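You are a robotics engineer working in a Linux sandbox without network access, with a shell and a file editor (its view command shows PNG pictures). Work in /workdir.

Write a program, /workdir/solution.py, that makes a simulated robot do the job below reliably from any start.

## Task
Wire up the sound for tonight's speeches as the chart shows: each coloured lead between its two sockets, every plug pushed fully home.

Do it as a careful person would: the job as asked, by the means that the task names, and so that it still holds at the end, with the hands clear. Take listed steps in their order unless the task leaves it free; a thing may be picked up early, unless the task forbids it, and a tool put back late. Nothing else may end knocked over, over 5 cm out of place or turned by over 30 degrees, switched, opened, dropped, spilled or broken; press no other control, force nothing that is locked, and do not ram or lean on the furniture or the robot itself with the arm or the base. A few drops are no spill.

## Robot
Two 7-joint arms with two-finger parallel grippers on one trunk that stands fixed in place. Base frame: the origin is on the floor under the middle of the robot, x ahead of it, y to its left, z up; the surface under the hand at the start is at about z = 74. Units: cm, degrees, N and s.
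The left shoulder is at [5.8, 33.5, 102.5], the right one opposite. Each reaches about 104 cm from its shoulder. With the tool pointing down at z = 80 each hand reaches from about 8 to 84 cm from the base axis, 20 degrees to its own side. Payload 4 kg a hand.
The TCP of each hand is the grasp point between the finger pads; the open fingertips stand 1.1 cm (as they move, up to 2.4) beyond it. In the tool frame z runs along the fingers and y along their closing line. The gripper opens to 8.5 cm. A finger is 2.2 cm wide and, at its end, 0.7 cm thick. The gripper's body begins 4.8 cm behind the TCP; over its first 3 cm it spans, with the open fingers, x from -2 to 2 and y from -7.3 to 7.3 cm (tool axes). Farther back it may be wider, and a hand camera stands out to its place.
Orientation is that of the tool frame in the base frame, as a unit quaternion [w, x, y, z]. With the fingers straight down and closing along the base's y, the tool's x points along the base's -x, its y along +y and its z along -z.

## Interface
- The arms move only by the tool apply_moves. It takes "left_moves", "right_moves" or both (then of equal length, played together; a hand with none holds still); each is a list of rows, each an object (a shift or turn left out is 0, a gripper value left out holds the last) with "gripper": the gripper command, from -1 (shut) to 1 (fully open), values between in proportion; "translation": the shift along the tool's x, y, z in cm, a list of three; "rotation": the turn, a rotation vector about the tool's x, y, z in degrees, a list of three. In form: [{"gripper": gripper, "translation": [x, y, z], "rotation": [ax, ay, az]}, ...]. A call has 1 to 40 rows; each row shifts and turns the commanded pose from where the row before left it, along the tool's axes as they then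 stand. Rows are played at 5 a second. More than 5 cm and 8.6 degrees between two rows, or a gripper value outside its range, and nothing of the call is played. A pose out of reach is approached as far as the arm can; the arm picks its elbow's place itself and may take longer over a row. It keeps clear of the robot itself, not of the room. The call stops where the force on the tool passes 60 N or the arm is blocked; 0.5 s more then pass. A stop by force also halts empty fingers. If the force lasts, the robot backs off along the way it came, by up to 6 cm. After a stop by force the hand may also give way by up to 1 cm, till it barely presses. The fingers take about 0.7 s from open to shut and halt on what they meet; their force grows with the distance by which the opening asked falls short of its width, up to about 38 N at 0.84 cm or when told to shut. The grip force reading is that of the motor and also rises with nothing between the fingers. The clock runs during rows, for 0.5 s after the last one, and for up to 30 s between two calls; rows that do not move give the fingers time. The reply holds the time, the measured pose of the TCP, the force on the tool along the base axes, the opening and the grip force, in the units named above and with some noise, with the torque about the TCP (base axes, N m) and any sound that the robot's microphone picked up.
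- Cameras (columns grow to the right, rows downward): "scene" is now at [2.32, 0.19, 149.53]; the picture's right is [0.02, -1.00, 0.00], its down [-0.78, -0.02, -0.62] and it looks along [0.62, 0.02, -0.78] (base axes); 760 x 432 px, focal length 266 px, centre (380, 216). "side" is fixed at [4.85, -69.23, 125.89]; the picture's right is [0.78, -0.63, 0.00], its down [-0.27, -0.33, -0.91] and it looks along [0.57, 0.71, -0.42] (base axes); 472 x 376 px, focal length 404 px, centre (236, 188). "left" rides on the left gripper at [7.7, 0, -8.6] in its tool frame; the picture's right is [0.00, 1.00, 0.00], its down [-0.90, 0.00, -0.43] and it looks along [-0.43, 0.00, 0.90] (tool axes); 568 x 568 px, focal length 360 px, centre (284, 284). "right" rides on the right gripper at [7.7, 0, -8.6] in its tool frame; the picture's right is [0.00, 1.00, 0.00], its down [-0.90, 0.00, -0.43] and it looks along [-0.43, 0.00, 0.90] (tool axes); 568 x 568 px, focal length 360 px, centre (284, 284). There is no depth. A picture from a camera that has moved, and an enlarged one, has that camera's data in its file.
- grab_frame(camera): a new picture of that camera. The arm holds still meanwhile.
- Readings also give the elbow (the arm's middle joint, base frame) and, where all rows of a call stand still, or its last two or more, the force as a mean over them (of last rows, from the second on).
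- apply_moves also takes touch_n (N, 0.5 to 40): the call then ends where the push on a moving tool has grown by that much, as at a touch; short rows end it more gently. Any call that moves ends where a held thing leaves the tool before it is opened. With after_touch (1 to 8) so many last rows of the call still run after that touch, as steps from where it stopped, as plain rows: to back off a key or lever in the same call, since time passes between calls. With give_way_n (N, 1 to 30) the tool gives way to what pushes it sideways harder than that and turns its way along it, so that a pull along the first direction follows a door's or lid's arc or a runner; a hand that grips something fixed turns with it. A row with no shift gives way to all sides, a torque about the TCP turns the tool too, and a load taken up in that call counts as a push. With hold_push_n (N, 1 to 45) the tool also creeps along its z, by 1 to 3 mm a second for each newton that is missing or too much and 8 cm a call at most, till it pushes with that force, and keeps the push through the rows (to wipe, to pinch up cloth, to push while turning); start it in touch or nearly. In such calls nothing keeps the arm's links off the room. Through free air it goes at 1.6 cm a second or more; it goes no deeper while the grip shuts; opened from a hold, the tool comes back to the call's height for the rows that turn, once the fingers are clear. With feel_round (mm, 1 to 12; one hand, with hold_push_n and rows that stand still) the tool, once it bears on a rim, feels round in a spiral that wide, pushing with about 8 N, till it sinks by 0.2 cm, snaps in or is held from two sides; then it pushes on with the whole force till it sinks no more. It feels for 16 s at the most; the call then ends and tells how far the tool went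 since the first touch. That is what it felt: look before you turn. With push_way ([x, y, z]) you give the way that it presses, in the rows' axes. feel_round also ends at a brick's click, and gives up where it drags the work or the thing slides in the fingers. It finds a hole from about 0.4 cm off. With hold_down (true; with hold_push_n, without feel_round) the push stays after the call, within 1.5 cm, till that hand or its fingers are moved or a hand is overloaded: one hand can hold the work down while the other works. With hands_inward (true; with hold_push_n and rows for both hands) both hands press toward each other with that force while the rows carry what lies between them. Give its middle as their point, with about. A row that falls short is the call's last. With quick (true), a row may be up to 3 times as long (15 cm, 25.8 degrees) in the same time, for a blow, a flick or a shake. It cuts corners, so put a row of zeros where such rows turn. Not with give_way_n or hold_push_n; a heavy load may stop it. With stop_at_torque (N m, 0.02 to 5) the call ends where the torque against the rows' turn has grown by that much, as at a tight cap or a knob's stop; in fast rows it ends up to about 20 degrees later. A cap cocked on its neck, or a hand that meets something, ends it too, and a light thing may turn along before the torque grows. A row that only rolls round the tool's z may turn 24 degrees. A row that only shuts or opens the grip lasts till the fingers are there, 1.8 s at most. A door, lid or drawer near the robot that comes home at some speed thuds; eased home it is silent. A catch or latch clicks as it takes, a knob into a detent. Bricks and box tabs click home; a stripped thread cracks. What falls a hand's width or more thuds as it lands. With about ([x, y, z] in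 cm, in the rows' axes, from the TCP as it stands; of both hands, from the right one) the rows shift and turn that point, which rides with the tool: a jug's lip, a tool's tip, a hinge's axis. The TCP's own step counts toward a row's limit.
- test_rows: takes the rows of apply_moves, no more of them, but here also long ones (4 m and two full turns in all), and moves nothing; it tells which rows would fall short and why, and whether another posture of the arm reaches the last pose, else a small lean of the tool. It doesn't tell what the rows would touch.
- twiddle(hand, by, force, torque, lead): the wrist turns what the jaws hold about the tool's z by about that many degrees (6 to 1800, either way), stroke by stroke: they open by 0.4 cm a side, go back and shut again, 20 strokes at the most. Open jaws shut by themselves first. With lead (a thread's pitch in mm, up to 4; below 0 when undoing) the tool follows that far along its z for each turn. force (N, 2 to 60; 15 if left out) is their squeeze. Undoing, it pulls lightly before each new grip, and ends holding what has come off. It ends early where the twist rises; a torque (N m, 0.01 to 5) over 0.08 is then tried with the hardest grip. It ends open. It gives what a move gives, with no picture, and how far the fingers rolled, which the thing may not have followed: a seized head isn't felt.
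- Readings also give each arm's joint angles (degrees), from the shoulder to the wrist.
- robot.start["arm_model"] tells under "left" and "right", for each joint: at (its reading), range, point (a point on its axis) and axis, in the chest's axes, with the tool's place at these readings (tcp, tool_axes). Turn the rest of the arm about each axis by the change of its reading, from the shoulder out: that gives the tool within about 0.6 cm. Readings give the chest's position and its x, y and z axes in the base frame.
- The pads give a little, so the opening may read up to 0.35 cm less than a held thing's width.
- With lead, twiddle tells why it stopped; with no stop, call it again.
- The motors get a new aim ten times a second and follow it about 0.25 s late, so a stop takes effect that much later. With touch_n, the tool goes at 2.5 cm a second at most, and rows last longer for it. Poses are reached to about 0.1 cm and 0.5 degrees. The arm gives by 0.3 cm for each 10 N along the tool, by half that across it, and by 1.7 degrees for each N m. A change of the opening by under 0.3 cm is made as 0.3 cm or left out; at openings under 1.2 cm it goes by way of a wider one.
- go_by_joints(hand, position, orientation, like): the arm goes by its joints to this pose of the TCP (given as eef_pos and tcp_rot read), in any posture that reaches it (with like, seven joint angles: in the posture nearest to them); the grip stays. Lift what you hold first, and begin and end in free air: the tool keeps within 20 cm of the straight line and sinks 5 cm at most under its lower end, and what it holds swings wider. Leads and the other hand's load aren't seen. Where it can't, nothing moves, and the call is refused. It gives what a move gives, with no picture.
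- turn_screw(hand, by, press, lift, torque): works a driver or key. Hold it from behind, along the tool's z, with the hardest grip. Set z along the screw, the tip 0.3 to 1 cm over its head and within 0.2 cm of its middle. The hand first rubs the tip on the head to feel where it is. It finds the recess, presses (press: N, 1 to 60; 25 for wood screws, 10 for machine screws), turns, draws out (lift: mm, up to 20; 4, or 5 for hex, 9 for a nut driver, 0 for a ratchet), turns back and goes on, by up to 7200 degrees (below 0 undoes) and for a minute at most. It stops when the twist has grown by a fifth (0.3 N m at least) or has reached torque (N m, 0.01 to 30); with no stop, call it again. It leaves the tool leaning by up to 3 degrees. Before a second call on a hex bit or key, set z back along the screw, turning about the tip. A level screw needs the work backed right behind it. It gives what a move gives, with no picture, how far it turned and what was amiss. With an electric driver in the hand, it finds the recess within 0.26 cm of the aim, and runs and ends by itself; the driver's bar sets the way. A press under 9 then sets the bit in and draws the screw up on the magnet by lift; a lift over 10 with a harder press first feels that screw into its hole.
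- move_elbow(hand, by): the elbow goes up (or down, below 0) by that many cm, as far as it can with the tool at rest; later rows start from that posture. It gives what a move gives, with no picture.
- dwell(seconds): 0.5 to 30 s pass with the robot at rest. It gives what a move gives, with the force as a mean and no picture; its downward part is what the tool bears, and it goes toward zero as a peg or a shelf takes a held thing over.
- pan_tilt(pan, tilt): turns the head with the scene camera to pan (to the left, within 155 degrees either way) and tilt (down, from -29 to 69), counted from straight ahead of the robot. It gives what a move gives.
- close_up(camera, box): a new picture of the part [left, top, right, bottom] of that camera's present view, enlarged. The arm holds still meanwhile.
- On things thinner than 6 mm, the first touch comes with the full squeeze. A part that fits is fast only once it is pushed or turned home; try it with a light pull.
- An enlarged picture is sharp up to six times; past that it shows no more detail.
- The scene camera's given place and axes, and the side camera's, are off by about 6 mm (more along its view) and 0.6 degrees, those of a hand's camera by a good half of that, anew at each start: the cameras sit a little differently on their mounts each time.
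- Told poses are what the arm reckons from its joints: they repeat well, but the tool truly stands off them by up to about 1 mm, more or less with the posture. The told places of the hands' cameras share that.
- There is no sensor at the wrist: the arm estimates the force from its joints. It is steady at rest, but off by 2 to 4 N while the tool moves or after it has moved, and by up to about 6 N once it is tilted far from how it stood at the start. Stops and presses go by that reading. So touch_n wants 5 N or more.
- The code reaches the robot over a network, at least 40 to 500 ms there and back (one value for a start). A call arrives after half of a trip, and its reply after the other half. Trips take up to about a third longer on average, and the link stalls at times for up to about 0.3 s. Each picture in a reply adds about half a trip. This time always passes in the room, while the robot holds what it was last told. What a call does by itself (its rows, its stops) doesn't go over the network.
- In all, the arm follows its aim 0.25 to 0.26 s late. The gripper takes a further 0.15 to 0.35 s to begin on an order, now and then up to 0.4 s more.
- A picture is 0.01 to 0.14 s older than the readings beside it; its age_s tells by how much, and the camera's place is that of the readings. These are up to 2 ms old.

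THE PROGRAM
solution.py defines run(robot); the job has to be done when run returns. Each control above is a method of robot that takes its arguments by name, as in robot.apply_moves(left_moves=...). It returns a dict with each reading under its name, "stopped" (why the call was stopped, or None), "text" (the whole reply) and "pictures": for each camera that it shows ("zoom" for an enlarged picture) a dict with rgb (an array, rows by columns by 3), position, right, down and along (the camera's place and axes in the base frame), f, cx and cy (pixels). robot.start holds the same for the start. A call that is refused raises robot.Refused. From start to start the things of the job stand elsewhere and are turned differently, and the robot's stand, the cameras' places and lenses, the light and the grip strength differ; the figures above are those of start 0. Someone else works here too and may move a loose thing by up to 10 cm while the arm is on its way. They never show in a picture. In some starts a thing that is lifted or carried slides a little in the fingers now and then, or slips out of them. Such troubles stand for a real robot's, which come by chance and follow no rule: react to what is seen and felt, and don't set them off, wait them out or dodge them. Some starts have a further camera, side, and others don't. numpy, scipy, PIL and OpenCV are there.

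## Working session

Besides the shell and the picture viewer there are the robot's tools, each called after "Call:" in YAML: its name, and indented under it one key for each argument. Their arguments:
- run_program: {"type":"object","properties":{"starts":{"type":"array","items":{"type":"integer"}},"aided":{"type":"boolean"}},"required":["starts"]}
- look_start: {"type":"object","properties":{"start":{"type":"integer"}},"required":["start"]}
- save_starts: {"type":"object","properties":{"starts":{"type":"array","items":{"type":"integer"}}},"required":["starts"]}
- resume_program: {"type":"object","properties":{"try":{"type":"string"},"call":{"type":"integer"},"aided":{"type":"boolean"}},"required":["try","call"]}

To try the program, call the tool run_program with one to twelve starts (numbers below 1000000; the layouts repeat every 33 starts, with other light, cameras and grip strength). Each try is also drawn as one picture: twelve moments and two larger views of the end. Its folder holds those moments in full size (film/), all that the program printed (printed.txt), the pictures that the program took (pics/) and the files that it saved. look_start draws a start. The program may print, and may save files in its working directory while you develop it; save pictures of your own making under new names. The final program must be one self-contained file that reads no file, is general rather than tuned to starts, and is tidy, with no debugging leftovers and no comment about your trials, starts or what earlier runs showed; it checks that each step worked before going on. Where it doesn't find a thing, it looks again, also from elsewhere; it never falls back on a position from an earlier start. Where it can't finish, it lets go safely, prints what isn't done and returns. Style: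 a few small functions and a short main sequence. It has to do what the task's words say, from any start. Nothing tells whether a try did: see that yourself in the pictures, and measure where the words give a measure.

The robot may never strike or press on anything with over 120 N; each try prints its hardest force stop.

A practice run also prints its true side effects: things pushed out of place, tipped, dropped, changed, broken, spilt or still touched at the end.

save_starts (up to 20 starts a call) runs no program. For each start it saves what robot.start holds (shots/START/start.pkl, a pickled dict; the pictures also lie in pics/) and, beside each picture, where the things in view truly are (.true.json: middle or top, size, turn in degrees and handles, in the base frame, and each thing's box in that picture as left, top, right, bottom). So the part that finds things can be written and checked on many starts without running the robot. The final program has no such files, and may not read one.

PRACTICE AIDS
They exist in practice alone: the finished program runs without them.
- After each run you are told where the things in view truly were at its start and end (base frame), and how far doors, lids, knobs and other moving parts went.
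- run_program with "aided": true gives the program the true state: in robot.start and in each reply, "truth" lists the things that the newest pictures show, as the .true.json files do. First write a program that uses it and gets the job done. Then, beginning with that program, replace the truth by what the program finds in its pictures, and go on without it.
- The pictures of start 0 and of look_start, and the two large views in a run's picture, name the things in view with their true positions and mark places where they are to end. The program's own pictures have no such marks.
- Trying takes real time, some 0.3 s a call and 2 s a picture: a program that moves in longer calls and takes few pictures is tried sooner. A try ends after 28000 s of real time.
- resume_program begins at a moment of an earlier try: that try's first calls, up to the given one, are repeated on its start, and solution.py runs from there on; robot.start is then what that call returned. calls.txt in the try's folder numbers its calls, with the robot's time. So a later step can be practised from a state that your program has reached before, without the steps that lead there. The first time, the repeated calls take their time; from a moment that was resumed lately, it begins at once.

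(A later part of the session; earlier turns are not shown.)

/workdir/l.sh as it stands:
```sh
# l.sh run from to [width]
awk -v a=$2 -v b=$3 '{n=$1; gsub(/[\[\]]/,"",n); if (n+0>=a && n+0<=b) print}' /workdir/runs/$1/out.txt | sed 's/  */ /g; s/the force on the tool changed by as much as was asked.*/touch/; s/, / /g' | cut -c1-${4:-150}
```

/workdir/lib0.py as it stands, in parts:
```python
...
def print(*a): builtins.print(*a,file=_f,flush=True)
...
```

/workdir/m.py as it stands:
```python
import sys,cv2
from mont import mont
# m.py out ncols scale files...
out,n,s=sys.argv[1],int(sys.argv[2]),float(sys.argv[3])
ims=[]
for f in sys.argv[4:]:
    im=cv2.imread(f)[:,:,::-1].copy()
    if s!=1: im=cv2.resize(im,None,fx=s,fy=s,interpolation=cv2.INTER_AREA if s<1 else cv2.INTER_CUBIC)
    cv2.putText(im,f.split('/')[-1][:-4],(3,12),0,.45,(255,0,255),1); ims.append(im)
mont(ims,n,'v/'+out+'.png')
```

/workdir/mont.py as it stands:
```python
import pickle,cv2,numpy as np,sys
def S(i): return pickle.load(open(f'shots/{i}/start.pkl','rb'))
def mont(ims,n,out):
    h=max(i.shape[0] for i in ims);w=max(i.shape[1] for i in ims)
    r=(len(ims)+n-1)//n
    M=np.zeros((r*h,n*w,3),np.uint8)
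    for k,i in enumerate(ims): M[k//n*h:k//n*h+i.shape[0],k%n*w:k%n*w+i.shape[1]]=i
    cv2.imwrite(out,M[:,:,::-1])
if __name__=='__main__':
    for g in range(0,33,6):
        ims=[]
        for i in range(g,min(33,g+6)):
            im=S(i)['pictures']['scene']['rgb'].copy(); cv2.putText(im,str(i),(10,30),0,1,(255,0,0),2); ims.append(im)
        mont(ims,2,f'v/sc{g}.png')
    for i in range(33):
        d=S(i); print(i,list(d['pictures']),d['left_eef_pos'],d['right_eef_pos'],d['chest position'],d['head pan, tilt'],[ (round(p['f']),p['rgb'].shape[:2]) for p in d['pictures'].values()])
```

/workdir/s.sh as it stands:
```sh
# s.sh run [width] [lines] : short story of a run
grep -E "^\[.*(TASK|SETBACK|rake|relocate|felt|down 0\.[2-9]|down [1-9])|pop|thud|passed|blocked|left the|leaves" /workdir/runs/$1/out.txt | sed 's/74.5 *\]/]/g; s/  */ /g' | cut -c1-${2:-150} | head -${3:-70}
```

Call:
run_program:
  starts: [673901,276542,802431,388019,860188,746933,910284,800395,705389,573489,31696,909035]
  aided: false

```text
start 673901: the program ran to its end; ended at 1137 s after 593 calls; force stops 0; side effects: none; picture: runs/023_start673901/film.png
truly, at the start (base frame, cm): white lead middle [59.7, 23.0, 74.3]; white plug middle [59.0, 42.3, 74.6], turned -179.0 degrees; white plug middle [60.2, 3.8, 74.6], turned 2.0 degrees; yellow lead middle [53.9, -15.4, 74.3]; yellow plug middle [53.8, 4.9, 74.7], turned -180.0 degrees; yellow plug middle [54.5, -35.7, 74.7], turned 1.0 degrees; red lead middle [51.3, 5.7, 74.3]; red plug middle [52.6, 29.0, 74.7], turned 176.0 degrees; red plug middle [49.7, -17.5, 74.7], turned -3.0 degrees; green lead middle [47.2, -4.0, 74.2]; green plug middle [45.1, 26.5, 74.6], turned 5.0 degrees; green plug middle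 [49.6, -34.4, 74.6], turned -176.0 degrees; blue lead middle [40.6, 7.9, 74.3]; blue plug middle [37.9, 35.3, 74.6], turned -175.0 degrees; blue plug middle [43.0, -19.5, 74.6], turned 6.0 degrees
truly, at the end (base frame, cm): white lead middle [52.8, 35.2, 75.9]; white plug middle [63.0, 40.5, 77.2], turned 91.0 degrees; white plug middle [63.0, 30.0, 77.2], turned 91.0 degrees; yellow lead middle [53.0, 16.9, 75.6]; yellow plug middle [64.0, 23.0, 77.2], turned 89.0 degrees; yellow plug middle [64.0, 12.5, 77.2], turned -91.0 degrees; red lead middle [51.9, -7.9, 75.4]; red plug middle [64.0, 0.5, 77.2], turned -88.0 degrees; red plug middle [64.0, -18.0, 77.2], turned -99.0 degrees; green lead middle [49.7, -11.3, 75.1]; green plug middle [63.2, 6.5, 77.2], turned -84.0 degrees; green plug middle [63.2, -29.8, 77.2], turned -91.0 degrees; blue lead middle [50.8, -21.3, 75.4]; blue plug middle [63.2, -5.5, 77.2], turned -88.0 degrees; blue plug middle [63.2, -36.2, 77.2], turned 92.0 degrees
All five leads are wired as the chart shows, every plug fully home.

start 276542: the program ran to its end; ended at 851 s after 561 calls; force stops 0; side effects: none; picture: runs/023_start276542/film.png
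truly, at the start (base frame, cm): white lead middle [50.4, 5.4, 74.3]; white plug middle [44.7, 23.8, 74.6], turned -164.0 degrees; white plug middle [55.9, -13.1, 74.6], turned 18.0 degrees; yellow lead middle [48.2, -13.5, 74.3]; yellow plug middle [48.2, 6.8, 74.7], turned -180.0 degrees; yellow plug middle [48.8, -33.8, 74.7], turned 1.0 degrees; red lead middle [43.0, -7.6, 74.3]; red plug middle [43.4, 15.7, 74.7], turned 178.0 degrees; red plug middle [42.4, -30.9, 74.7], turned -1.0 degrees; green lead middle [37.7, -13.9, 74.2]; green plug middle [39.9, 16.5, 74.6], turned -3.0 degrees; green plug middle [35.8, -44.3, 74.6], turned 176.0 degrees; blue lead middle [36.5, 0.5, 74.4]; blue plug middle [34.2, 27.8, 74.6], turned -177.0 degrees; blue plug middle [45.2, -24.7, 74.6], turned 37.0 degrees
truly, at the end (base frame, cm): white lead middle [47.8, 25.2, 75.6]; white plug middle [58.0, 30.5, 77.2], turned 88.0 degrees; white plug middle [58.0, 20.0, 77.2], turned -93.0 degrees; yellow lead middle [47.8, 7.6, 75.6]; yellow plug middle [59.0, 13.0, 77.2], turned -89.0 degrees; yellow plug middle [59.0, 2.5, 77.2], turned -90.0 degrees; red lead middle [47.0, -18.8, 75.4]; red plug middle [59.0, -9.5, 77.2], turned -87.0 degrees; red plug middle [59.0, -28.0, 77.2], turned 91.0 degrees; green lead middle [44.7, -22.0, 75.3]; green plug middle [58.2, -3.5, 77.2], turned -92.0 degrees; green plug middle [58.2, -39.8, 77.2], turned -98.0 degrees; blue lead middle [45.6, -31.1, 75.3]; blue plug middle [58.2, -15.5, 77.2], turned -89.0 degrees; blue plug middle [58.2, -46.2, 77.2], turned -91.0 degrees
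All five leads are wired as the chart shows, every plug fully home.

start 802431: the program ran to its end; ended at 1229 s after 631 calls; force stops 0; side effects: none; picture: runs/023_start802431/film.png
truly, at the start (base frame, cm): white lead middle [61.8, 24.5, 74.3]; white plug middle [58.3, 43.5, 74.6], turned -170.0 degrees; white plug middle [65.1, 5.5, 74.6], turned 11.0 degrees; yellow lead middle [56.9, -7.8, 74.4]; yellow plug middle [50.7, 11.4, 74.7], turned -163.0 degrees; yellow plug middle [58.8, -27.6, 74.7], turned -9.0 degrees; red lead middle [56.3, 8.3, 74.5]; red plug middle [57.9, 30.9, 74.7], turned 11.0 degrees; red plug middle [50.4, -14.1, 74.7], turned 171.0 degrees; green lead middle [56.2, -5.1, 74.2]; green plug middle [54.2, 23.9, 74.6], turned 14.0 degrees; green plug middle [55.7, -33.4, 74.6], turned -153.0 degrees; blue lead middle [45.7, 1.5, 74.3]; blue plug middle [44.8, 29.0, 74.6], turned -179.0 degrees; blue plug middle [46.4, -26.0, 74.6], turned 2.0 degrees
truly, at the end (base frame, cm): white lead middle [57.8, 35.1, 75.6]; white plug middle [68.0, 40.5, 77.2], turned 86.0 degrees; white plug middle [68.0, 30.0, 77.2], turned 91.0 degrees; yellow lead middle [57.9, 16.7, 75.5]; yellow plug middle [69.0, 23.0, 77.2], turned 89.0 degrees; yellow plug middle [69.0, 12.5, 77.2], turned -93.0 degrees; red lead middle [56.8, -8.6, 75.7]; red plug middle [69.0, 0.5, 77.2], turned -93.0 degrees; red plug middle [69.0, -18.0, 77.2], turned -89.0 degrees; green lead middle [54.7, -12.1, 75.2]; green plug middle [68.2, 6.5, 77.2], turned -84.0 degrees; green plug middle [68.2, -29.8, 77.2], turned -97.0 degrees; blue lead middle [55.7, -21.1, 75.4]; blue plug middle [68.2, -5.5, 77.2], turned -74.0 degrees; blue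 plug middle [68.2, -36.2, 77.2], turned 92.0 degrees
Setback: something lies under the fingers.
All five leads are wired as the chart shows, every plug fully home.

start 388019: the program ran to its end; ended at 1058 s after 641 calls; force stops 0; side effects: none; picture: runs/023_start388019/film.png
truly, at the start (base frame, cm): white lead middle [57.6, 12.3, 74.3]; white plug middle [58.6, 31.6, 74.6], turned 176.0 degrees; white plug middle [56.3, -6.9, 74.6], turned -3.0 degrees; yellow lead middle [54.4, 0.2, 74.3]; yellow plug middle [53.6, 20.4, 74.7], turned -177.0 degrees; yellow plug middle [55.8, -20.1, 74.7], turned 4.0 degrees; red lead middle [50.4, 7.3, 74.4]; red plug middle [51.1, 30.1, 74.7], turned 10.0 degrees; red plug middle [46.9, -15.5, 74.7], turned 180.0 degrees; green lead middle [50.4, -4.7, 74.2]; green plug middle [48.5, 24.5, 74.6], turned 160.0 degrees; green plug middle [55.8, -34.4, 74.6], turned 9.0 degrees; blue lead middle [43.8, 5.4, 74.3]; blue plug middle [45.3, 32.9, 74.6], turned 173.0 degrees; blue plug middle [42.2, -22.0, 74.6], turned -3.0 degrees
truly, at the end (base frame, cm): white lead middle [52.8, 35.1, 75.7]; white plug middle [63.0, 40.5, 77.2], turned -91.0 degrees; white plug middle [63.0, 30.0, 77.2], turned -90.0 degrees; yellow lead middle [53.0, 16.9, 75.6]; yellow plug middle [64.0, 23.0, 77.2], turned 89.0 degrees; yellow plug middle [64.0, 12.5, 77.2], turned -92.0 degrees; red lead middle [51.8, -8.2, 75.4]; red plug middle [64.0, 0.5, 77.2], turned 90.0 degrees; red plug middle [64.0, -18.0, 77.2], turned 91.0 degrees; green lead middle [49.8, -11.0, 75.2]; green plug middle [63.2, 6.5, 77.2], turned -82.0 degrees; green plug middle [63.2, -29.8, 77.2], turned -89.0 degrees; blue lead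 middle [50.7, -21.3, 75.3]; blue plug middle [63.2, -5.5, 77.2], turned -89.0 degrees; blue plug middle [63.2, -36.2, 77.2], turned -94.0 degrees
All five leads are wired as the chart shows, every plug fully home.

start 860188: the program ran to its end; ended at 1232 s after 754 calls; force stops 0; side effects: none; picture: runs/023_start860188/film.png
truly, at the start (base frame, cm): white lead middle [52.4, -6.8, 74.3]; white plug middle [53.3, 12.4, 74.6], turned 176.0 degrees; white plug middle [51.2, -26.1, 74.6], turned -3.0 degrees; yellow lead middle [54.0, -16.0, 74.4]; yellow plug middle [48.2, 3.4, 74.7], turned -155.0 degrees; yellow plug middle [57.4, -36.0, 74.7], turned 5.0 degrees; red lead middle [53.3, 0.4, 74.5]; red plug middle [53.2, 23.3, 74.7], turned 2.0 degrees; red plug middle [45.3, -20.4, 74.7], turned 142.0 degrees; green lead middle [48.2, -10.2, 74.2]; green plug middle [45.0, 20.1, 74.6], turned 7.0 degrees; green plug middle [51.7, -40.5, 74.6], turned -174.0 degrees; blue lead middle [38.0, -19.3, 74.3]; blue plug middle [38.4, 8.2, 74.6], turned 178.0 degrees; blue plug middle [37.4, -46.8, 74.6], turned 0.0 degrees
truly, at the end (base frame, cm): white lead middle [52.8, 20.8, 75.6]; white plug middle [62.9, 25.5, 77.1], turned 12.0 degrees; white plug middle [63.0, 15.0, 77.3], turned -88.0 degrees; yellow lead middle [53.6, 0.6, 75.7]; yellow plug middle [64.0, 8.0, 77.2], turned 90.0 degrees; yellow plug middle [64.0, -2.5, 77.2], turned 91.0 degrees; red lead middle [51.8, -24.3, 75.7]; red plug middle [64.0, -14.5, 77.2], turned -90.0 degrees; red plug middle [64.0, -33.0, 77.2], turned -90.0 degrees; green lead middle [50.2, -25.1, 75.1]; green plug middle [63.2, -8.5, 77.2], turned -90.0 degrees; green plug middle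 [63.2, -44.8, 77.2], turned -93.0 degrees; blue lead middle [50.6, -35.9, 75.4]; blue plug middle [63.2, -20.5, 77.2], turned -89.0 degrees; blue plug middle [63.2, -51.2, 77.2], turned 93.0 degrees
Setback: the blue plug does not go fully home.
All five leads are wired as the chart shows, every plug fully home.

start 746933: the program ran to its end; ended at 1204 s after 665 calls; force stops 0; side effects: none; picture: runs/023_start746933/film.png
truly, at the start (base frame, cm): white lead middle [60.9, 11.3, 74.3]; white plug middle [61.9, 30.6, 74.6], turned 176.0 degrees; white plug middle [59.8, -7.9, 74.6], turned -2.0 degrees; yellow lead middle [55.1, 5.6, 74.3]; yellow plug middle [54.5, 25.9, 74.7], turned -178.0 degrees; yellow plug middle [56.2, -14.6, 74.7], turned 3.0 degrees; red lead middle [49.9, 19.0, 74.3]; red plug middle [51.0, 42.3, 74.7], turned 177.0 degrees; red plug middle [48.6, -4.3, 74.7], turned -2.0 degrees; green lead middle [42.2, 4.2, 74.3]; green plug middle [45.9, 34.4, 74.6], turned -1.0 degrees; green plug middle [38.5, -26.0, 74.6], turned 173.0 degrees; blue lead middle [43.0, 16.6, 74.3]; blue plug middle [44.7, 44.0, 74.6], turned 175.0 degrees; blue plug middle [41.0, -10.8, 74.6], turned -3.0 degrees
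truly, at the end (base frame, cm): white lead middle [53.8, 43.0, 75.6]; white plug middle [63.0, 45.5, 77.2], turned 86.0 degrees; white plug middle [63.0, 35.0, 77.2], turned 82.0 degrees; yellow lead middle [52.8, 22.9, 75.9]; yellow plug middle [64.0, 28.0, 77.2], turned -90.0 degrees; yellow plug middle [64.0, 17.5, 77.2], turned -90.0 degrees; red lead middle [52.0, -4.6, 75.6]; red plug middle [64.0, 5.5, 77.2], turned -90.0 degrees; red plug middle [64.0, -13.0, 77.2], turned -90.0 degrees; green lead middle [49.9, -7.8, 75.1]; green plug middle [63.2, 11.5, 77.2], turned -90.0 degrees; green plug middle [63.2, -24.8, 77.2], turned -91.0 degrees; blue lead middle [50.6, -15.4, 75.4]; blue plug middle [63.2, -0.5, 77.2], turned -82.0 degrees; blue plug middle [63.2, -31.2, 77.2], turned 93.0 degrees
Setback: something lies under the fingers.
All five leads are wired as the chart shows, every plug fully home.

start 910284: the program ran to its end; ended at 904 s after 594 calls; force stops 0; side effects: none; picture: runs/023_start910284/film.png
truly, at the start (base frame, cm): white lead middle [62.4, 14.2, 74.3]; white plug middle [59.0, 33.1, 74.6], turned -171.0 degrees; white plug middle [65.6, -4.8, 74.6], turned 10.0 degrees; yellow lead middle [58.2, -11.1, 74.4]; yellow plug middle [61.5, 8.9, 74.7], turned 170.0 degrees; yellow plug middle [55.8, -31.3, 74.7], turned -10.0 degrees; red lead middle [60.5, -4.6, 74.3]; red plug middle [58.5, 18.6, 74.7], turned -176.0 degrees; red plug middle [62.4, -27.8, 74.7], turned 6.0 degrees; green lead middle [55.1, -12.7, 74.2]; green plug middle [51.8, 17.6, 74.6], turned 7.0 degrees; green plug middle [58.8, -42.9, 74.6], turned -174.0 degrees; blue lead middle [45.3, -6.0, 74.3]; blue plug middle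 [44.4, 21.5, 74.6], turned -179.0 degrees; blue plug middle [46.0, -33.5, 74.6], turned 2.0 degrees
truly, at the end (base frame, cm): white lead middle [57.8, 24.8, 75.6]; white plug middle [68.0, 30.5, 77.2], turned 88.0 degrees; white plug middle [68.0, 20.0, 77.2], turned 124.0 degrees; yellow lead middle [57.9, 7.7, 75.6]; yellow plug middle [69.0, 13.0, 77.2], turned 90.0 degrees; yellow plug middle [69.0, 2.5, 77.2], turned 90.0 degrees; red lead middle [56.9, -18.0, 75.6]; red plug middle [69.0, -9.5, 77.2], turned -90.0 degrees; red plug middle [69.0, -28.0, 77.2], turned -91.0 degrees; green lead middle [55.3, -23.8, 75.2]; green plug middle [68.2, -3.5, 77.2], turned -90.0 degrees; green plug middle [68.2, -39.8, 77.2], turned 92.0 degrees; blue lead middle [55.8, -29.4, 75.4]; blue plug middle [68.2, -15.5, 77.2], turned 66.0 degrees; blue plug middle [68.2, -46.2, 77.2], turned 91.0 degrees
All five leads are wired as the chart shows, every plug fully home.

start 800395: the program ran to its end; ended at 1052 s after 601 calls; force stops 0; side effects: none; picture: runs/023_start800395/film.png
truly, at the start (base frame, cm): white lead middle [54.1, 24.1, 74.3]; white plug middle [56.4, 43.2, 74.6], turned 172.0 degrees; white plug middle [51.6, 5.0, 74.6], turned -6.0 degrees; yellow lead middle [45.4, -5.9, 74.3]; yellow plug middle [46.9, 14.4, 74.7], turned 176.0 degrees; yellow plug middle [44.1, -26.2, 74.7], turned -4.0 degrees; red lead middle [46.6, 16.8, 74.5]; red plug middle [47.1, 39.9, 74.7], turned 178.0 degrees; red plug middle [53.4, -4.4, 74.7], turned 37.0 degrees; green lead middle [38.8, -5.2, 74.2]; green plug middle [42.0, 25.1, 74.6], turned -5.0 degrees; green plug middle [35.9, -35.6, 74.6], turned 174.0 degrees;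 blue lead middle [34.2, 7.1, 74.3]; blue plug middle [32.7, 34.6, 74.6], turned -178.0 degrees; blue plug middle [35.4, -20.3, 74.6], turned 3.0 degrees
truly, at the end (base frame, cm): white lead middle [47.9, 34.6, 75.5]; white plug middle [58.0, 40.5, 77.2], turned 45.0 degrees; white plug middle [58.0, 30.0, 77.2], turned -96.0 degrees; yellow lead middle [48.4, 15.7, 75.6]; yellow plug middle [59.0, 23.0, 77.2], turned 89.0 degrees; yellow plug middle [59.0, 12.5, 77.2], turned -94.0 degrees; red lead middle [46.9, -7.8, 75.4]; red plug middle [59.0, 0.5, 77.2], turned 90.0 degrees; red plug middle [59.0, -18.0, 77.2], turned 90.0 degrees; green lead middle [44.7, -11.9, 75.3]; green plug middle [58.2, 6.5, 77.2], turned -88.0 degrees; green plug middle [58.2, -29.8, 77.2], turned -100.0 degrees; blue lead middle [45.7, -21.0, 75.3]; blue plug middle [58.2, -5.5, 77.2], turned 89.0 degrees; blue plug middle [58.2, -36.2, 77.2], turned 93.0 degrees
All five leads are wired as the chart shows, every plug fully home.

start 705389: the program ran to its end; ended at 936 s after 616 calls; force stops 0; side effects: none; picture: runs/023_start705389/film.png
truly, at the start (base frame, cm): white lead middle [61.0, 22.2, 74.3]; white plug middle [60.0, 41.4, 74.6], turned -178.0 degrees; white plug middle [61.7, 2.9, 74.6], turned 3.0 degrees; yellow lead middle [57.6, -1.1, 74.3]; yellow plug middle [55.3, 19.1, 74.7], turned -173.0 degrees; yellow plug middle [60.5, -21.1, 74.7], turned 8.0 degrees; red lead middle [56.6, 16.8, 74.3]; red plug middle [53.2, 39.8, 74.7], turned -172.0 degrees; red plug middle [59.7, -6.3, 74.7], turned 9.0 degrees; green lead middle [43.3, -0.9, 74.2]; green plug middle [46.2, 29.4, 74.6], turned -5.0 degrees; green plug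 middle [40.6, -31.3, 74.6], turned 174.0 degrees; blue lead middle [43.3, 20.4, 74.3]; blue plug middle [46.2, 47.8, 74.6], turned 173.0 degrees; blue plug middle [40.0, -6.9, 74.6], turned -6.0 degrees
truly, at the end (base frame, cm): white lead middle [52.9, 40.2, 75.9]; white plug middle [63.0, 45.5, 77.2], turned 89.0 degrees; white plug middle [63.0, 35.0, 77.2], turned 89.0 degrees; yellow lead middle [52.9, 22.1, 75.6]; yellow plug middle [64.0, 28.0, 77.2], turned -89.0 degrees; yellow plug middle [64.0, 17.5, 77.2], turned -90.0 degrees; red lead middle [51.9, -3.9, 75.4]; red plug middle [64.0, 5.5, 77.2], turned 89.0 degrees; red plug middle [64.0, -13.0, 77.2], turned 91.0 degrees; green lead middle [49.7, -6.8, 75.3]; green plug middle [63.2, 11.5, 77.2], turned -90.0 degrees; green plug middle [63.2, -24.8, 77.2], turned -104.0 degrees; blue lead middle [50.6, -16.1, 75.3]; blue plug middle [63.2, -0.5, 77.2], turned -90.0 degrees; blue plug middle [63.2, -31.2, 77.2], turned -99.0 degrees
All five leads are wired as the chart shows, every plug fully home.

start 573489: the program ran to its end; ended at 1106 s after 693 calls; force stops 0; side effects: none; picture: runs/023_start573489/film.png
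truly, at the start (base frame, cm): white lead middle [53.5, 10.2, 74.3]; white plug middle [51.4, 29.3, 74.6], turned -175.0 degrees; white plug middle [55.5, -9.0, 74.6], turned 7.0 degrees; yellow lead middle [51.3, -17.7, 74.3]; yellow plug middle [48.5, 2.4, 74.7], turned -172.0 degrees; yellow plug middle [54.6, -37.8, 74.7], turned 9.0 degrees; red lead middle [43.4, 4.8, 74.4]; red plug middle [45.7, 28.0, 74.7], turned -6.0 degrees; red plug middle [39.7, -18.1, 74.7], turned 171.0 degrees; green lead middle [46.9, -20.5, 74.2]; green plug middle [41.8, 9.2, 74.6], turned -2.0 degrees; green plug middle [50.2, -50.5, 74.6], turned -173.0 degrees; blue lead middle [46.3, -6.6, 74.3]; blue plug middle [46.6, 20.7, 74.6], turned -180.0 degrees; blue plug middle [43.1, -33.8, 74.6], turned -6.0 degrees
truly, at the end (base frame, cm): white lead middle [48.0, 24.2, 75.6]; white plug middle [58.0, 30.5, 77.2], turned 86.0 degrees; white plug middle [58.0, 20.0, 77.2], turned -85.0 degrees; yellow lead middle [47.8, 7.7, 75.6]; yellow plug middle [59.0, 13.0, 77.2], turned 89.0 degrees; yellow plug middle [59.0, 2.5, 77.2], turned 98.0 degrees; red lead middle [46.8, -18.3, 75.7]; red plug middle [59.0, -9.5, 77.2], turned -89.0 degrees; red plug middle [59.0, -28.0, 77.2], turned -92.0 degrees; green lead middle [45.7, -23.9, 75.3]; green plug middle [58.2, -3.5, 77.2], turned 90.0 degrees; green plug middle [58.2, -39.8, 77.2], turned 90.0 degrees; blue lead middle [45.7, -30.4, 75.4]; blue plug middle [58.2, -15.5, 77.2], turned 90.0 degrees; blue plug middle [58.2, -46.2, 77.2], turned 90.0 degrees
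Setback: something lies under the fingers.
All five leads are wired as the chart shows, every plug fully home.

start 31696: the program ran to its end; ended at 857 s after 594 calls; force stops 0; side effects: none; picture: runs/023_start31696/film.png
truly, at the start (base frame, cm): white lead middle [64.2, 0.0, 74.3]; white plug middle [64.9, 19.3, 74.6], turned 177.0 degrees; white plug middle [63.2, -19.2, 74.6], turned -2.0 degrees; yellow lead middle [59.4, -15.0, 74.3]; yellow plug middle [56.8, 5.1, 74.7], turned -172.0 degrees; yellow plug middle [62.5, -35.0, 74.7], turned 9.0 degrees; red lead middle [55.4, 2.5, 74.3]; red plug middle [57.7, 25.7, 74.7], turned 173.0 degrees; red plug middle [52.8, -20.6, 74.7], turned -6.0 degrees; green lead middle [51.4, -3.5, 74.2]; green plug middle [52.0, 27.0, 74.6], turned 0.0 degrees; green plug middle [51.2, -34.0, 74.6], turned 179.0 degrees; blue lead middle [45.9, 2.2, 74.3]; blue plug middle [44.6, 29.7, 74.6], turned -178.0 degrees; blue plug middle [46.9, -25.2, 74.6], turned 3.0 degrees
truly, at the end (base frame, cm): white lead middle [57.9, 24.9, 75.9]; white plug middle [68.0, 30.5, 77.2], turned 90.0 degrees; white plug middle [68.0, 20.0, 77.2], turned 90.0 degrees; yellow lead middle [57.9, 7.4, 75.7]; yellow plug middle [69.0, 13.0, 77.2], turned 90.0 degrees; yellow plug middle [69.0, 2.5, 77.2], turned 90.0 degrees; red lead middle [57.1, -19.6, 75.5]; red plug middle [69.0, -9.5, 77.2], turned -90.0 degrees; red plug middle [69.0, -28.0, 77.2], turned 92.0 degrees; green lead middle [55.3, -23.2, 75.3]; green plug middle [68.2, -3.5, 77.2], turned 90.0 degrees; green plug middle [68.2, -39.8, 77.2], turned 90.0 degrees; blue lead middle [55.6, -29.9, 75.4]; blue plug middle [68.2, -15.5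, 77.2], turned -90.0 degrees; blue plug middle [68.2, -46.2, 77.2], turned -90.0 degrees
All five leads are wired as the chart shows, every plug fully home.

start 909035: the program ran to its end; ended at 1119 s after 723 calls; force stops 0; side effects: none; picture: runs/023_start909035/film.png
truly, at the start (base frame, cm): white lead middle [66.6, 30.1, 74.3]; white plug middle [67.1, 49.4, 74.6], turned 178.0 degrees; white plug middle [65.9, 10.9, 74.6], turned -1.0 degrees; yellow lead middle [56.1, -8.7, 74.3]; yellow plug middle [56.8, 11.4, 74.7], turned -174.0 degrees; yellow plug middle [56.1, -28.9, 74.7], turned 7.0 degrees; red lead middle [60.2, 18.4, 74.3]; red plug middle [58.2, 41.6, 74.7], turned -176.0 degrees; red plug middle [62.0, -4.8, 74.7], turned 5.0 degrees; green lead middle [57.0, -6.5, 74.3]; green plug middle [50.3, 22.0, 74.6], turned -8.0 degrees; green plug middle [63.6, -35.6, 74.6], turned -169.0 degrees; blue lead middle [44.7, 3.4, 74.3]; blue plug middle [44.1, 30.8, 74.6], turned -180.0 degrees; blue plug middle [45.0, -24.1, 74.6], turned 1.0 degrees
truly, at the end (base frame, cm): white lead middle [57.8, 40.2, 75.6]; white plug middle [68.0, 45.5, 77.2], turned 78.0 degrees; white plug middle [68.0, 35.0, 77.2], turned -89.0 degrees; yellow lead middle [58.3, 20.8, 75.5]; yellow plug middle [69.0, 28.0, 77.2], turned 88.0 degrees; yellow plug middle [69.0, 17.5, 77.2], turned -94.0 degrees; red lead middle [57.0, -5.2, 75.3]; red plug middle [69.0, 5.5, 77.2], turned 91.0 degrees; red plug middle [69.0, -13.0, 77.2], turned 92.0 degrees; green lead middle [61.0, -2.1, 75.4]; green plug middle [68.2, 11.5, 77.2], turned -90.0 degrees; green plug middle [68.2, -24.8, 77.2], turned -90.0 degrees; blue lead middle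 [55.7, -16.0, 75.3]; blue plug middle [68.2, -0.5, 77.2], turned 88.0 degrees; blue plug middle [68.2, -31.2, 77.2], turned 92.0 degrees
All five leads are wired as the chart shows, every plug fully home.
```

```bash
cd /workdir; cat > q.sh <<'E'
for d in runs/$1_*; do echo ${d#runs/} snaps $(grep -c "heard.*snap" $d/out.txt) $(grep -oh "heard.*" $d/out.txt | grep -v snap | tr '\n' ' ') slips $(grep -cE "left the|leaves" $d/out.txt) blocked $(grep -c "blocked" $d/out.txt) sleeve $(grep -c "\] sleeve" $d/out.txt) tasks $(grep -c TASK $d/out.txt) maxgap $(grep "\] gap" $d/out.txt | tail -10 | awk '{print $3}' | sort -n | tail -1); done
E
sh q.sh 023; sh s.sh 023_start909035 110 50 | tail -22; python3 m.py a 2 0.8 $(ls runs/023_start909035/*_top.jpg | tail -7) $(ls runs/023_start746933/*_top.jpg | tail -1)
```

```text
023_start276542 snaps 10 slips 0 blocked 0 sleeve 3 tasks 10 maxgap 0.0
023_start31696 snaps 10 slips 0 blocked 0 sleeve 4 tasks 11 maxgap 0.01
023_start388019 snaps 10 slips 0 blocked 0 sleeve 3 tasks 14 maxgap 0.01
023_start573489 snaps 10 slips 0 blocked 0 sleeve 5 tasks 15 maxgap 0.0
023_start673901 snaps 10 slips 0 blocked 0 sleeve 3 tasks 12 maxgap 0.01
023_start705389 snaps 10 slips 0 blocked 0 sleeve 4 tasks 13 maxgap 0.01
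023_start746933 snaps 10 slips 0 blocked 0 sleeve 3 tasks 16 maxgap 0.01
023_start800395 snaps 10 slips 0 blocked 0 sleeve 4 tasks 11 maxgap 0.01
023_start802431 snaps 10 slips 0 blocked 0 sleeve 4 tasks 13 maxgap 0.0
023_start860188 snaps 10 slips 0 blocked 0 sleeve 8 tasks 12 maxgap 0.03
023_start909035 snaps 10 slips 0 blocked 0 sleeve 3 tasks 19 maxgap 0.01
023_start910284 snaps 10 slips 0 blocked 0 sleeve 4 tasks 10 maxgap 0.01
[256] TASK 8 green [ 63.92 -37.39 ] -83.01 True None True 0
[265] relocate right [ 63.34 -31.8 ] 5.63 [-5.2 3. 0. ] 6.57 [ 58.73 -34.39 ]
[275] TASK 7 red [62.28 -5.58 ] -81.01 True right False 0
[337] TASK 5 red [59.91 10.55 ] 63.99 True left False 0
[343] down 0.22
[377] TASK 9 blue [ 45.15 -25.75 ] -88.01 True right False 0
[415] TASK 6 blue [44.55 14.69 ] 95.99 True right False 0
[454] TASK 8 green [ 59.2 -34.93 ] -80.01 True right True 9.16
[462] relocate right [ 57.95 -26.56 ] 8.46 [ 0. 11. 0.] 7.63 [ 59.2 -23.93 ]
[472] TASK 8 green [ 58.23 -24.55 ] -85.01 True right False 0
[529] TASK 4 green [52.57 22.3 ] 104.99 True left True 10.55
[538] relocate left [55.09 12. ] 10.61 [ -0. -11. 0.] 9.32 [53.45 11.48 ]
[548] TASK 4 green [52.41 12.57 ] 136.99 True None True 0
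[556] relocate left [56.36 8.71 ] 5.53 [4. 6.93 0. ] 9.89 [56.41 19.5 ]
[566] TASK 4 green [57.09 21.01 ] 122.99 True left True 9.12
[574] relocate left [61.04 13.35 ] 8.62 [ -0. -11. 0.] 9.66 [57.22 10.07 ]
[584] TASK 4 green [50.81 11.78 ] 174.99 True None True 0
[592] relocate left [56.72 10.68 ] 6.01 [ 3.46 -2. 0. ] 25.11 [54.27 9.78 ]
[602] TASK 4 green [54.31 10.3 ] 177.99 True None True 0
[611] relocate left [60.16 9.81 ] 5.88 [-0. -4. 0.] 25.26 [54.31 6.3 ]
[621] TASK 4 green [54.17 6.79 ] -172.01 True left False 0
[640] felt [ 0.98 -0.02 0.01] []
```

View /workdir/v/a.png

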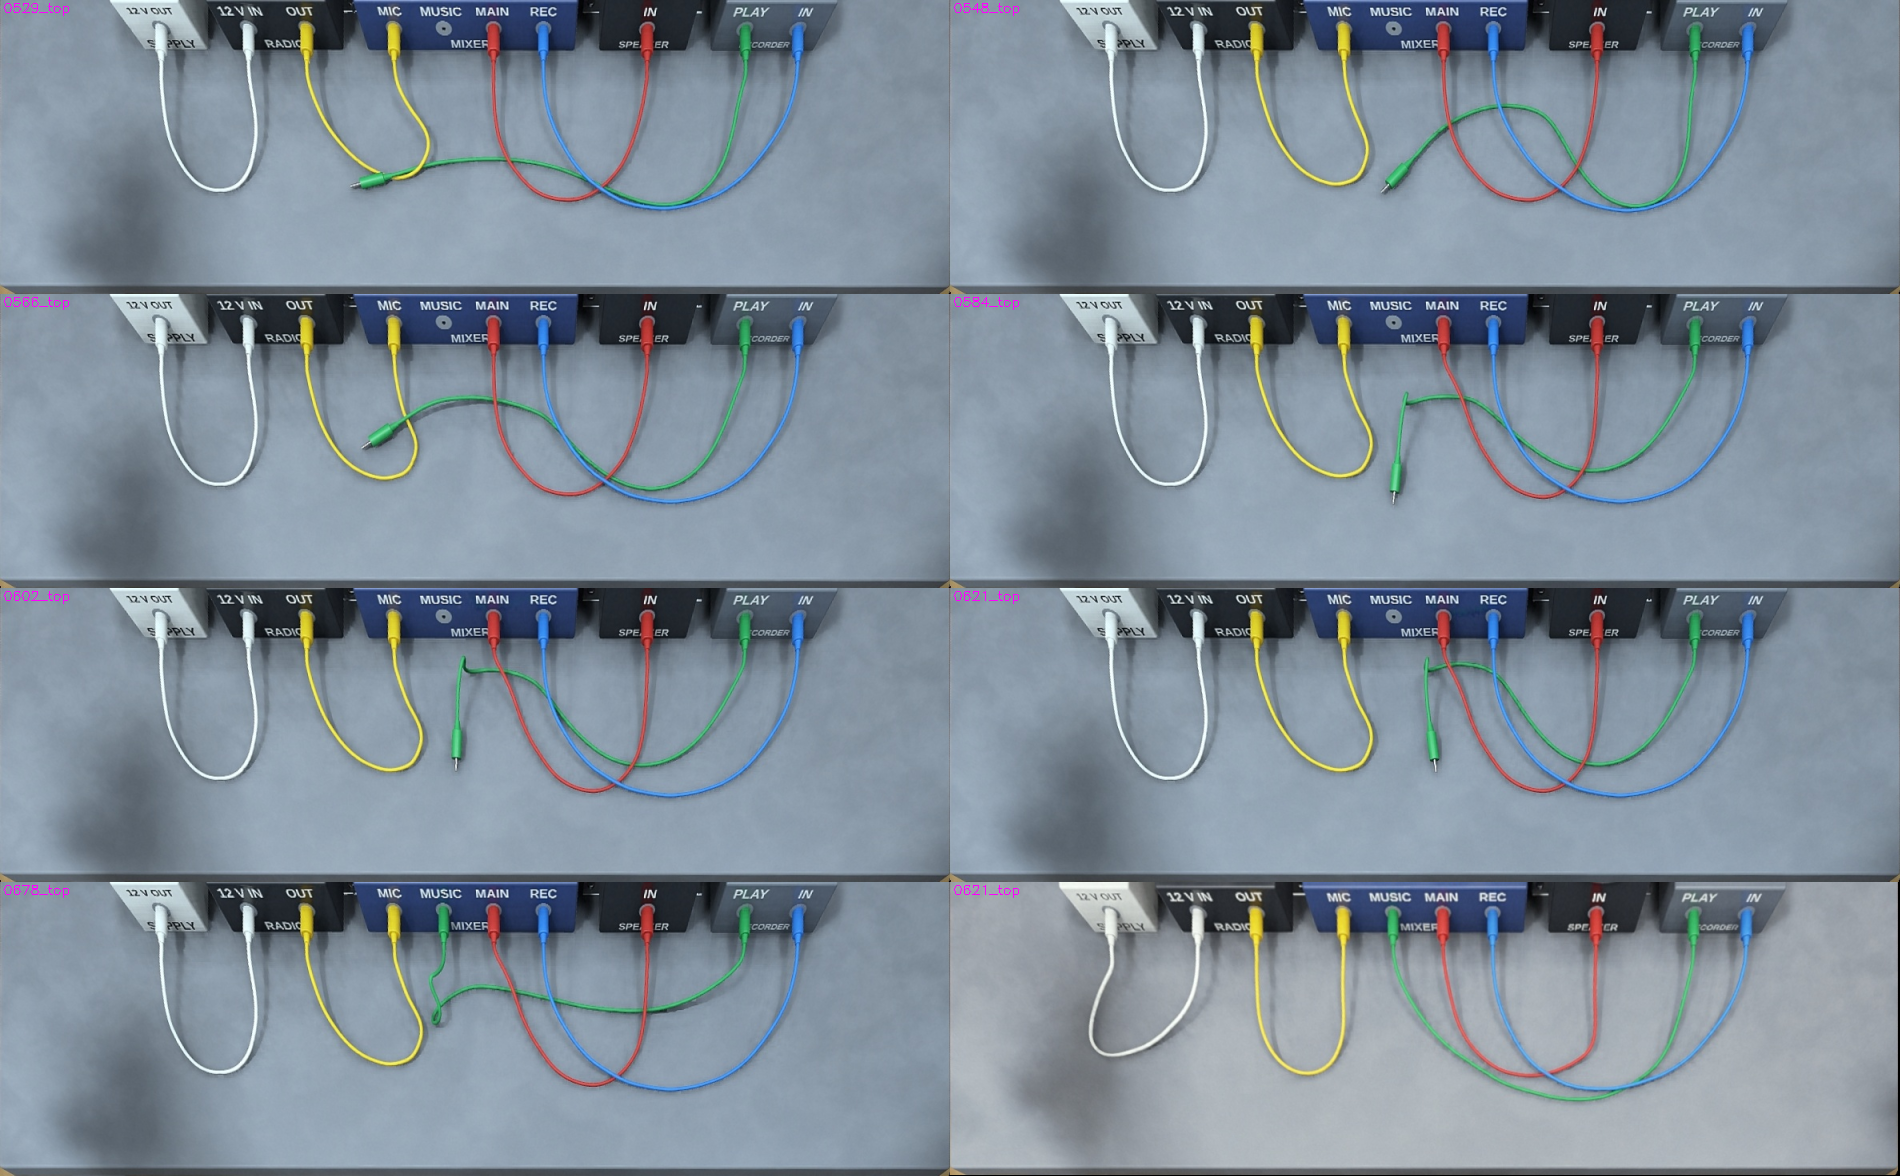

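```bash
cd /workdir && n=$(grep "SETBACK the blue" runs/023_start860188/out.txt | sed 's/\].*//; s/\[//'); sh l.sh 023_start860188 $((n-90)) $n 250 | sed 's/J\( -\?[0-9]\+\)\+//' | grep -v "ring" | cut -c1-130 | awk '/^\[/||/STOP|feel|snap/||NR%4==0' | tail -45
```

```text
[472] gap 0.01 0.96 []
 474 t798.3 r 6r [38.15 -54.96 94.11] y-0.0 t-0.2 F [-0.2 -0.4 -1.9] g 3.19  
[477] SURVEY [0 1 2 3 5 7 9]
[477] TASK 6 blue [38.41 -5.73 74.5 ] 98.0 True right False 0
[480] pick [38.61 -7.13 74.6 ] 98.0 0.0 0.0 []
 484 t813.6 r 9r touch_n=6 [38.84 -7.9 76.53] y98.2 t7.9 F [-0.1 1.0 0.9] g 2.39  STOP 9 (right hand): touch
[484] down -0.05
 487 t818.6 r 2r touch_n=10 [38.78 -7.95 81.95] y98.2 t7.9 F [0.5 -0.2 0.0] g 1.23  
[488] carry 12.64 0 0
 490 t830.2 r 2r touch_n=10 [53.98 -20.64 82.02] y-0.0 t7.9 F [0.0 -0.1 -0.1] g 1.23  
[493] held [ 0.13 0.01 -0.01] 0.0 0.83
 496 t839.1 r 1r [60.17 -20.56 79.25] y-0.0 t7.9 F [-0.5 -1.0 -0.5] g 1.23  
[496] aligned [ 61.07 -20.54 77.22] [ 64.53 -20.56 77.16] []
 497 t842.2 r 13r touch_n=9 [61.39 -20.53 79.21] y-0.0 t7.6 F [-1.1 -0.9 0.3] g 1.23  STOP 11 (right hand): touch
[497] pushed [ 0.46 0.04 -0.01] 0.33
 498 t852.5 r 3r feel_round=3 hold_push_n=10 [61.88 -20.53 79.0] y-0.1 t7.6 F [-0.3 -1.7 1.5] g 1.23  STOP 3 (right hand): it sank
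[498] felt [ 0.95 0.02 -0.22] []
 501 t855.5 r 1r [61.9 -20.54 79.02] y0.0 t7.0 F [-9.4 -0.9 1.3] g 1.23  
 505 t859.3 r 1r [61.96 -20.53 79.03] y0.0 t7.3 F [-21.7 -1.6 2.3] g 1.23  
 509 t864.6 r 2r [59.43 -20.56 84.24] y-0.3 t15.1 F [0.5 -1.4 1.0] g 3.19  
[512] gap 0.49 0.95 []
[514] sleeve
 518 t874.8 r 1r [58.76 -20.5 78.44] y-0.2 t29.7 F [-10.5 -1.8 4.2] g 0.68  
 522 t878.5 r 1r [58.77 -20.5 78.44] y-0.2 t29.7 F [-22.4 -2.3 4.3] g 0.68  
 526 t882.2 r 1r [59.0 -20.47 78.51] y-0.2 t30.0 F [-31.5 -2.6 3.1] g 0.72  
 530 t890.3 r 2r [59.48 -20.6 84.18] y0.1 t15.1 F [-0.7 -1.1 0.1] g 3.19  
[533] gap 0.48 0.95 []
[535] sleeve
 539 t900.3 r 1r [58.78 -20.59 78.43] y0.1 t29.8 F [-13.1 -0.6 2.7] g 0.68  
 543 t904.0 r 1r [58.79 -20.59 78.44] y-0.2 t29.8 F [-26.1 0.0 2.8] g 0.68  
 547 t907.7 r 1r [58.98 -20.6 78.51] y0.3 t29.8 F [-36.4 -0.8 2.6] g 0.72  
 551 t912.5 r 6r [59.0 -20.58 78.52] y0.3 t29.9 F [-1.9 -0.5 0.6] g 0.72  
[556] gap 0.5 0.94 []
 557 t921.8 r 7r touch_n=10 [61.77 -20.58 78.4] y-0.1 t8.0 F [-1.4 -1.0 1.4] g 3.19  
[559] SETBACK the blue plug does not go fully home
```

```bash
cd /workdir && cat > st5.py <<'E'
import glob,re,sys,numpy as np
from collections import defaultdict
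R=defaultdict(list); P=defaultdict(list)
num=lambda s:[float(x) for x in re.findall(r'-?\d+\.?\d*',s)]
for d in sorted(sum((glob.glob(f'runs/{g}_*') for g in sys.argv[1:]),[])):
    t=0
    for l in open(d+'/out.txt'):
        if ' TASK ' in l: col={'white':'w','red':'J','yellow':'J'}.get(l.split()[3],'m')
        if l.startswith('   '): t0,t=t,float(l.split()[1][1:])
        if '] pushed' in l: p=num(l)[1:4]; P[col].append(p[0])
        if '] felt' in l: f=num(l)[1:4]; R[col].append((p[0],t-t0,np.hypot(f[1]-p[1],f[2]-p[2]),f[0]))
for c in R:
    print(c,len(P[c]),np.percentile(P[c],[10,20,30,40,50,70,90]).round(2)); print('  '.join(f'{a:.2f}/{b:.0f}s/{x:.2f}/{f:.2f}' for a,b,x,f in sorted(R[c])))
E
python3 st5.py 018 019 020 021 022 023
```

```text
w 112 [0.11 0.18 0.21 0.25 0.31 0.45 0.55]
-0.15/17s/0.20/0.44  -0.01/17s/0.16/0.44  0.00/14s/0.20/0.46  -0.00/17s/0.09/0.41  0.03/17s/0.11/0.44  0.05/17s/0.51/0.44  0.05/17s/0.11/0.42  0.07/17s/0.14/0.50  0.09/9s/0.08/0.41  0.09/16s/0.08/0.35  0.10/8s/0.11/0.82  0.11/4s/0.10/0.80  0.11/17s/0.11/0.59  0.12/6s/0.11/0.78  0.12/10s/0.09/0.46  0.12/17s/0.14/0.61  0.13/17s/0.06/0.43  0.14/17s/0.15/0.57  0.15/10s/0.10/0.39  0.16/9s/0.13/0.41  0.17/8s/0.07/0.40  0.18/7s/0.10/0.89  0.18/11s/0.04/0.64  0.18/17s/0.11/0.49  0.19/10s/0.12/0.75  0.19/11s/0.09/0.52  0.19/12s/0.07/0.78  0.19/17s/0.11/0.58  0.20/9s/0.07/0.85  0.20/17s/0.06/0.52  0.20/17s/0.07/0.60  0.20/17s/0.09/0.52  0.21/6s/0.06/0.74  0.21/10s/0.11/0.46  0.22/17s/0.05/0.73  0.23/17s/0.15/0.52  0.23/18s/0.05/0.60  0.23/18s/0.07/0.47  0.24/11s/0.12/0.56  0.24/17s/0.07/0.57  0.24/17s/0.04/0.53  0.24/17s/0.08/0.66  0.24/17s/0.07/0.73  0.25/16s/0.15/0.60  0.25/17s/0.08/0.57  0.25/17s/0.06/0.47  0.25/17s/0.28/0.80  0.26/17s/0.16/0.63  0.26/17s/0.11/0.58  0.27/18s/0.08/0.59  0.28/10s/0.09/0.66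  0.28/17s/0.28/0.73  0.28/17s/0.13/0.64  0.29/5s/0.09/0.79  0.29/18s/0.11/0.63  0.31/17s/0.08/0.56  0.31/18s/0.17/0.52  0.32/8s/0.12/0.53  0.32/17s/0.24/0.56  0.33/13s/0.06/0.83  0.33/17s/0.03/0.76  0.34/18s/0.02/0.47  0.35/17s/0.17/0.69  0.35/17s/0.01/0.75  0.35/17s/0.21/0.66  0.35/18s/0.03/0.56  0.36/17s/0.10/0.55  0.36/17s/0.10/0.64  0.37/17s/0.02/0.69  0.39/17s/0.03/0.63  0.40/17s/0.01/0.57
m 221 [0.48 0.6  0.77 0.8  0.84 0.88 0.94]
-0.10/4s/0.11/0.81  -0.06/4s/0.15/0.72  -0.03/4s/0.07/0.78  0.09/3s/0.06/0.88  0.09/3s/0.14/0.83  0.10/9s/0.03/0.95  0.15/3s/0.04/0.95  0.16/10s/0.10/1.38  0.23/9s/0.07/0.97  0.38/17s/0.04/0.99  0.39/17s/0.02/0.85  0.40/8s/0.04/0.84  0.40/10s/0.01/0.83  0.43/11s/0.05/0.87  0.43/12s/0.02/0.82  0.44/17s/0.01/0.90  0.44/17s/0.01/0.90  0.44/18s/0.01/0.88  0.45/10s/0.05/0.92  0.45/11s/0.03/0.85  0.46/10s/0.21/0.95  0.47/11s/0.03/0.87  0.48/9s/0.01/0.83  0.48/12s/0.03/0.90  0.48/17s/0.00/0.84  0.49/7s/0.01/1.03  0.49/14s/0.02/0.92  0.49/17s/0.03/0.95  0.49/17s/0.04/1.01  0.51/17s/0.04/0.96  0.51/18s/0.08/0.89  0.52/12s/0.04/0.92  0.52/17s/0.04/0.97  0.53/12s/0.03/0.88  0.53/12s/0.02/0.94  0.53/16s/0.01/0.78  0.53/17s/0.05/0.98  0.53/17s/0.04/0.98  0.55/17s/0.04/0.98  0.55/17s/0.03/0.84
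J 220 [1.18 1.32 1.5  1.79 1.84 1.89 1.95]
0.06/4s/0.13/1.73  0.10/4s/0.07/1.72  0.95/6s/0.01/1.68  1.00/6s/0.00/1.63  1.03/6s/0.21/1.60  1.08/2s/0.02/1.75  1.09/7s/0.07/1.82  1.11/3s/0.02/1.77  1.11/4s/0.02/1.82  1.12/8s/0.11/1.85  1.13/2s/0.02/1.76  1.13/3s/0.02/1.80  1.13/6s/0.02/1.80  1.13/6s/0.02/1.81  1.14/5s/0.02/1.74  1.14/6s/0.03/1.83  1.14/7s/0.01/1.83  1.16/8s/0.02/1.72  1.17/2s/0.01/1.79  1.17/17s/0.26/1.72  1.18/4s/0.01/1.82  1.18/7s/0.13/1.86  1.18/8s/0.03/1.88  1.19/3s/0.01/1.82  1.19/6s/0.01/1.83
```

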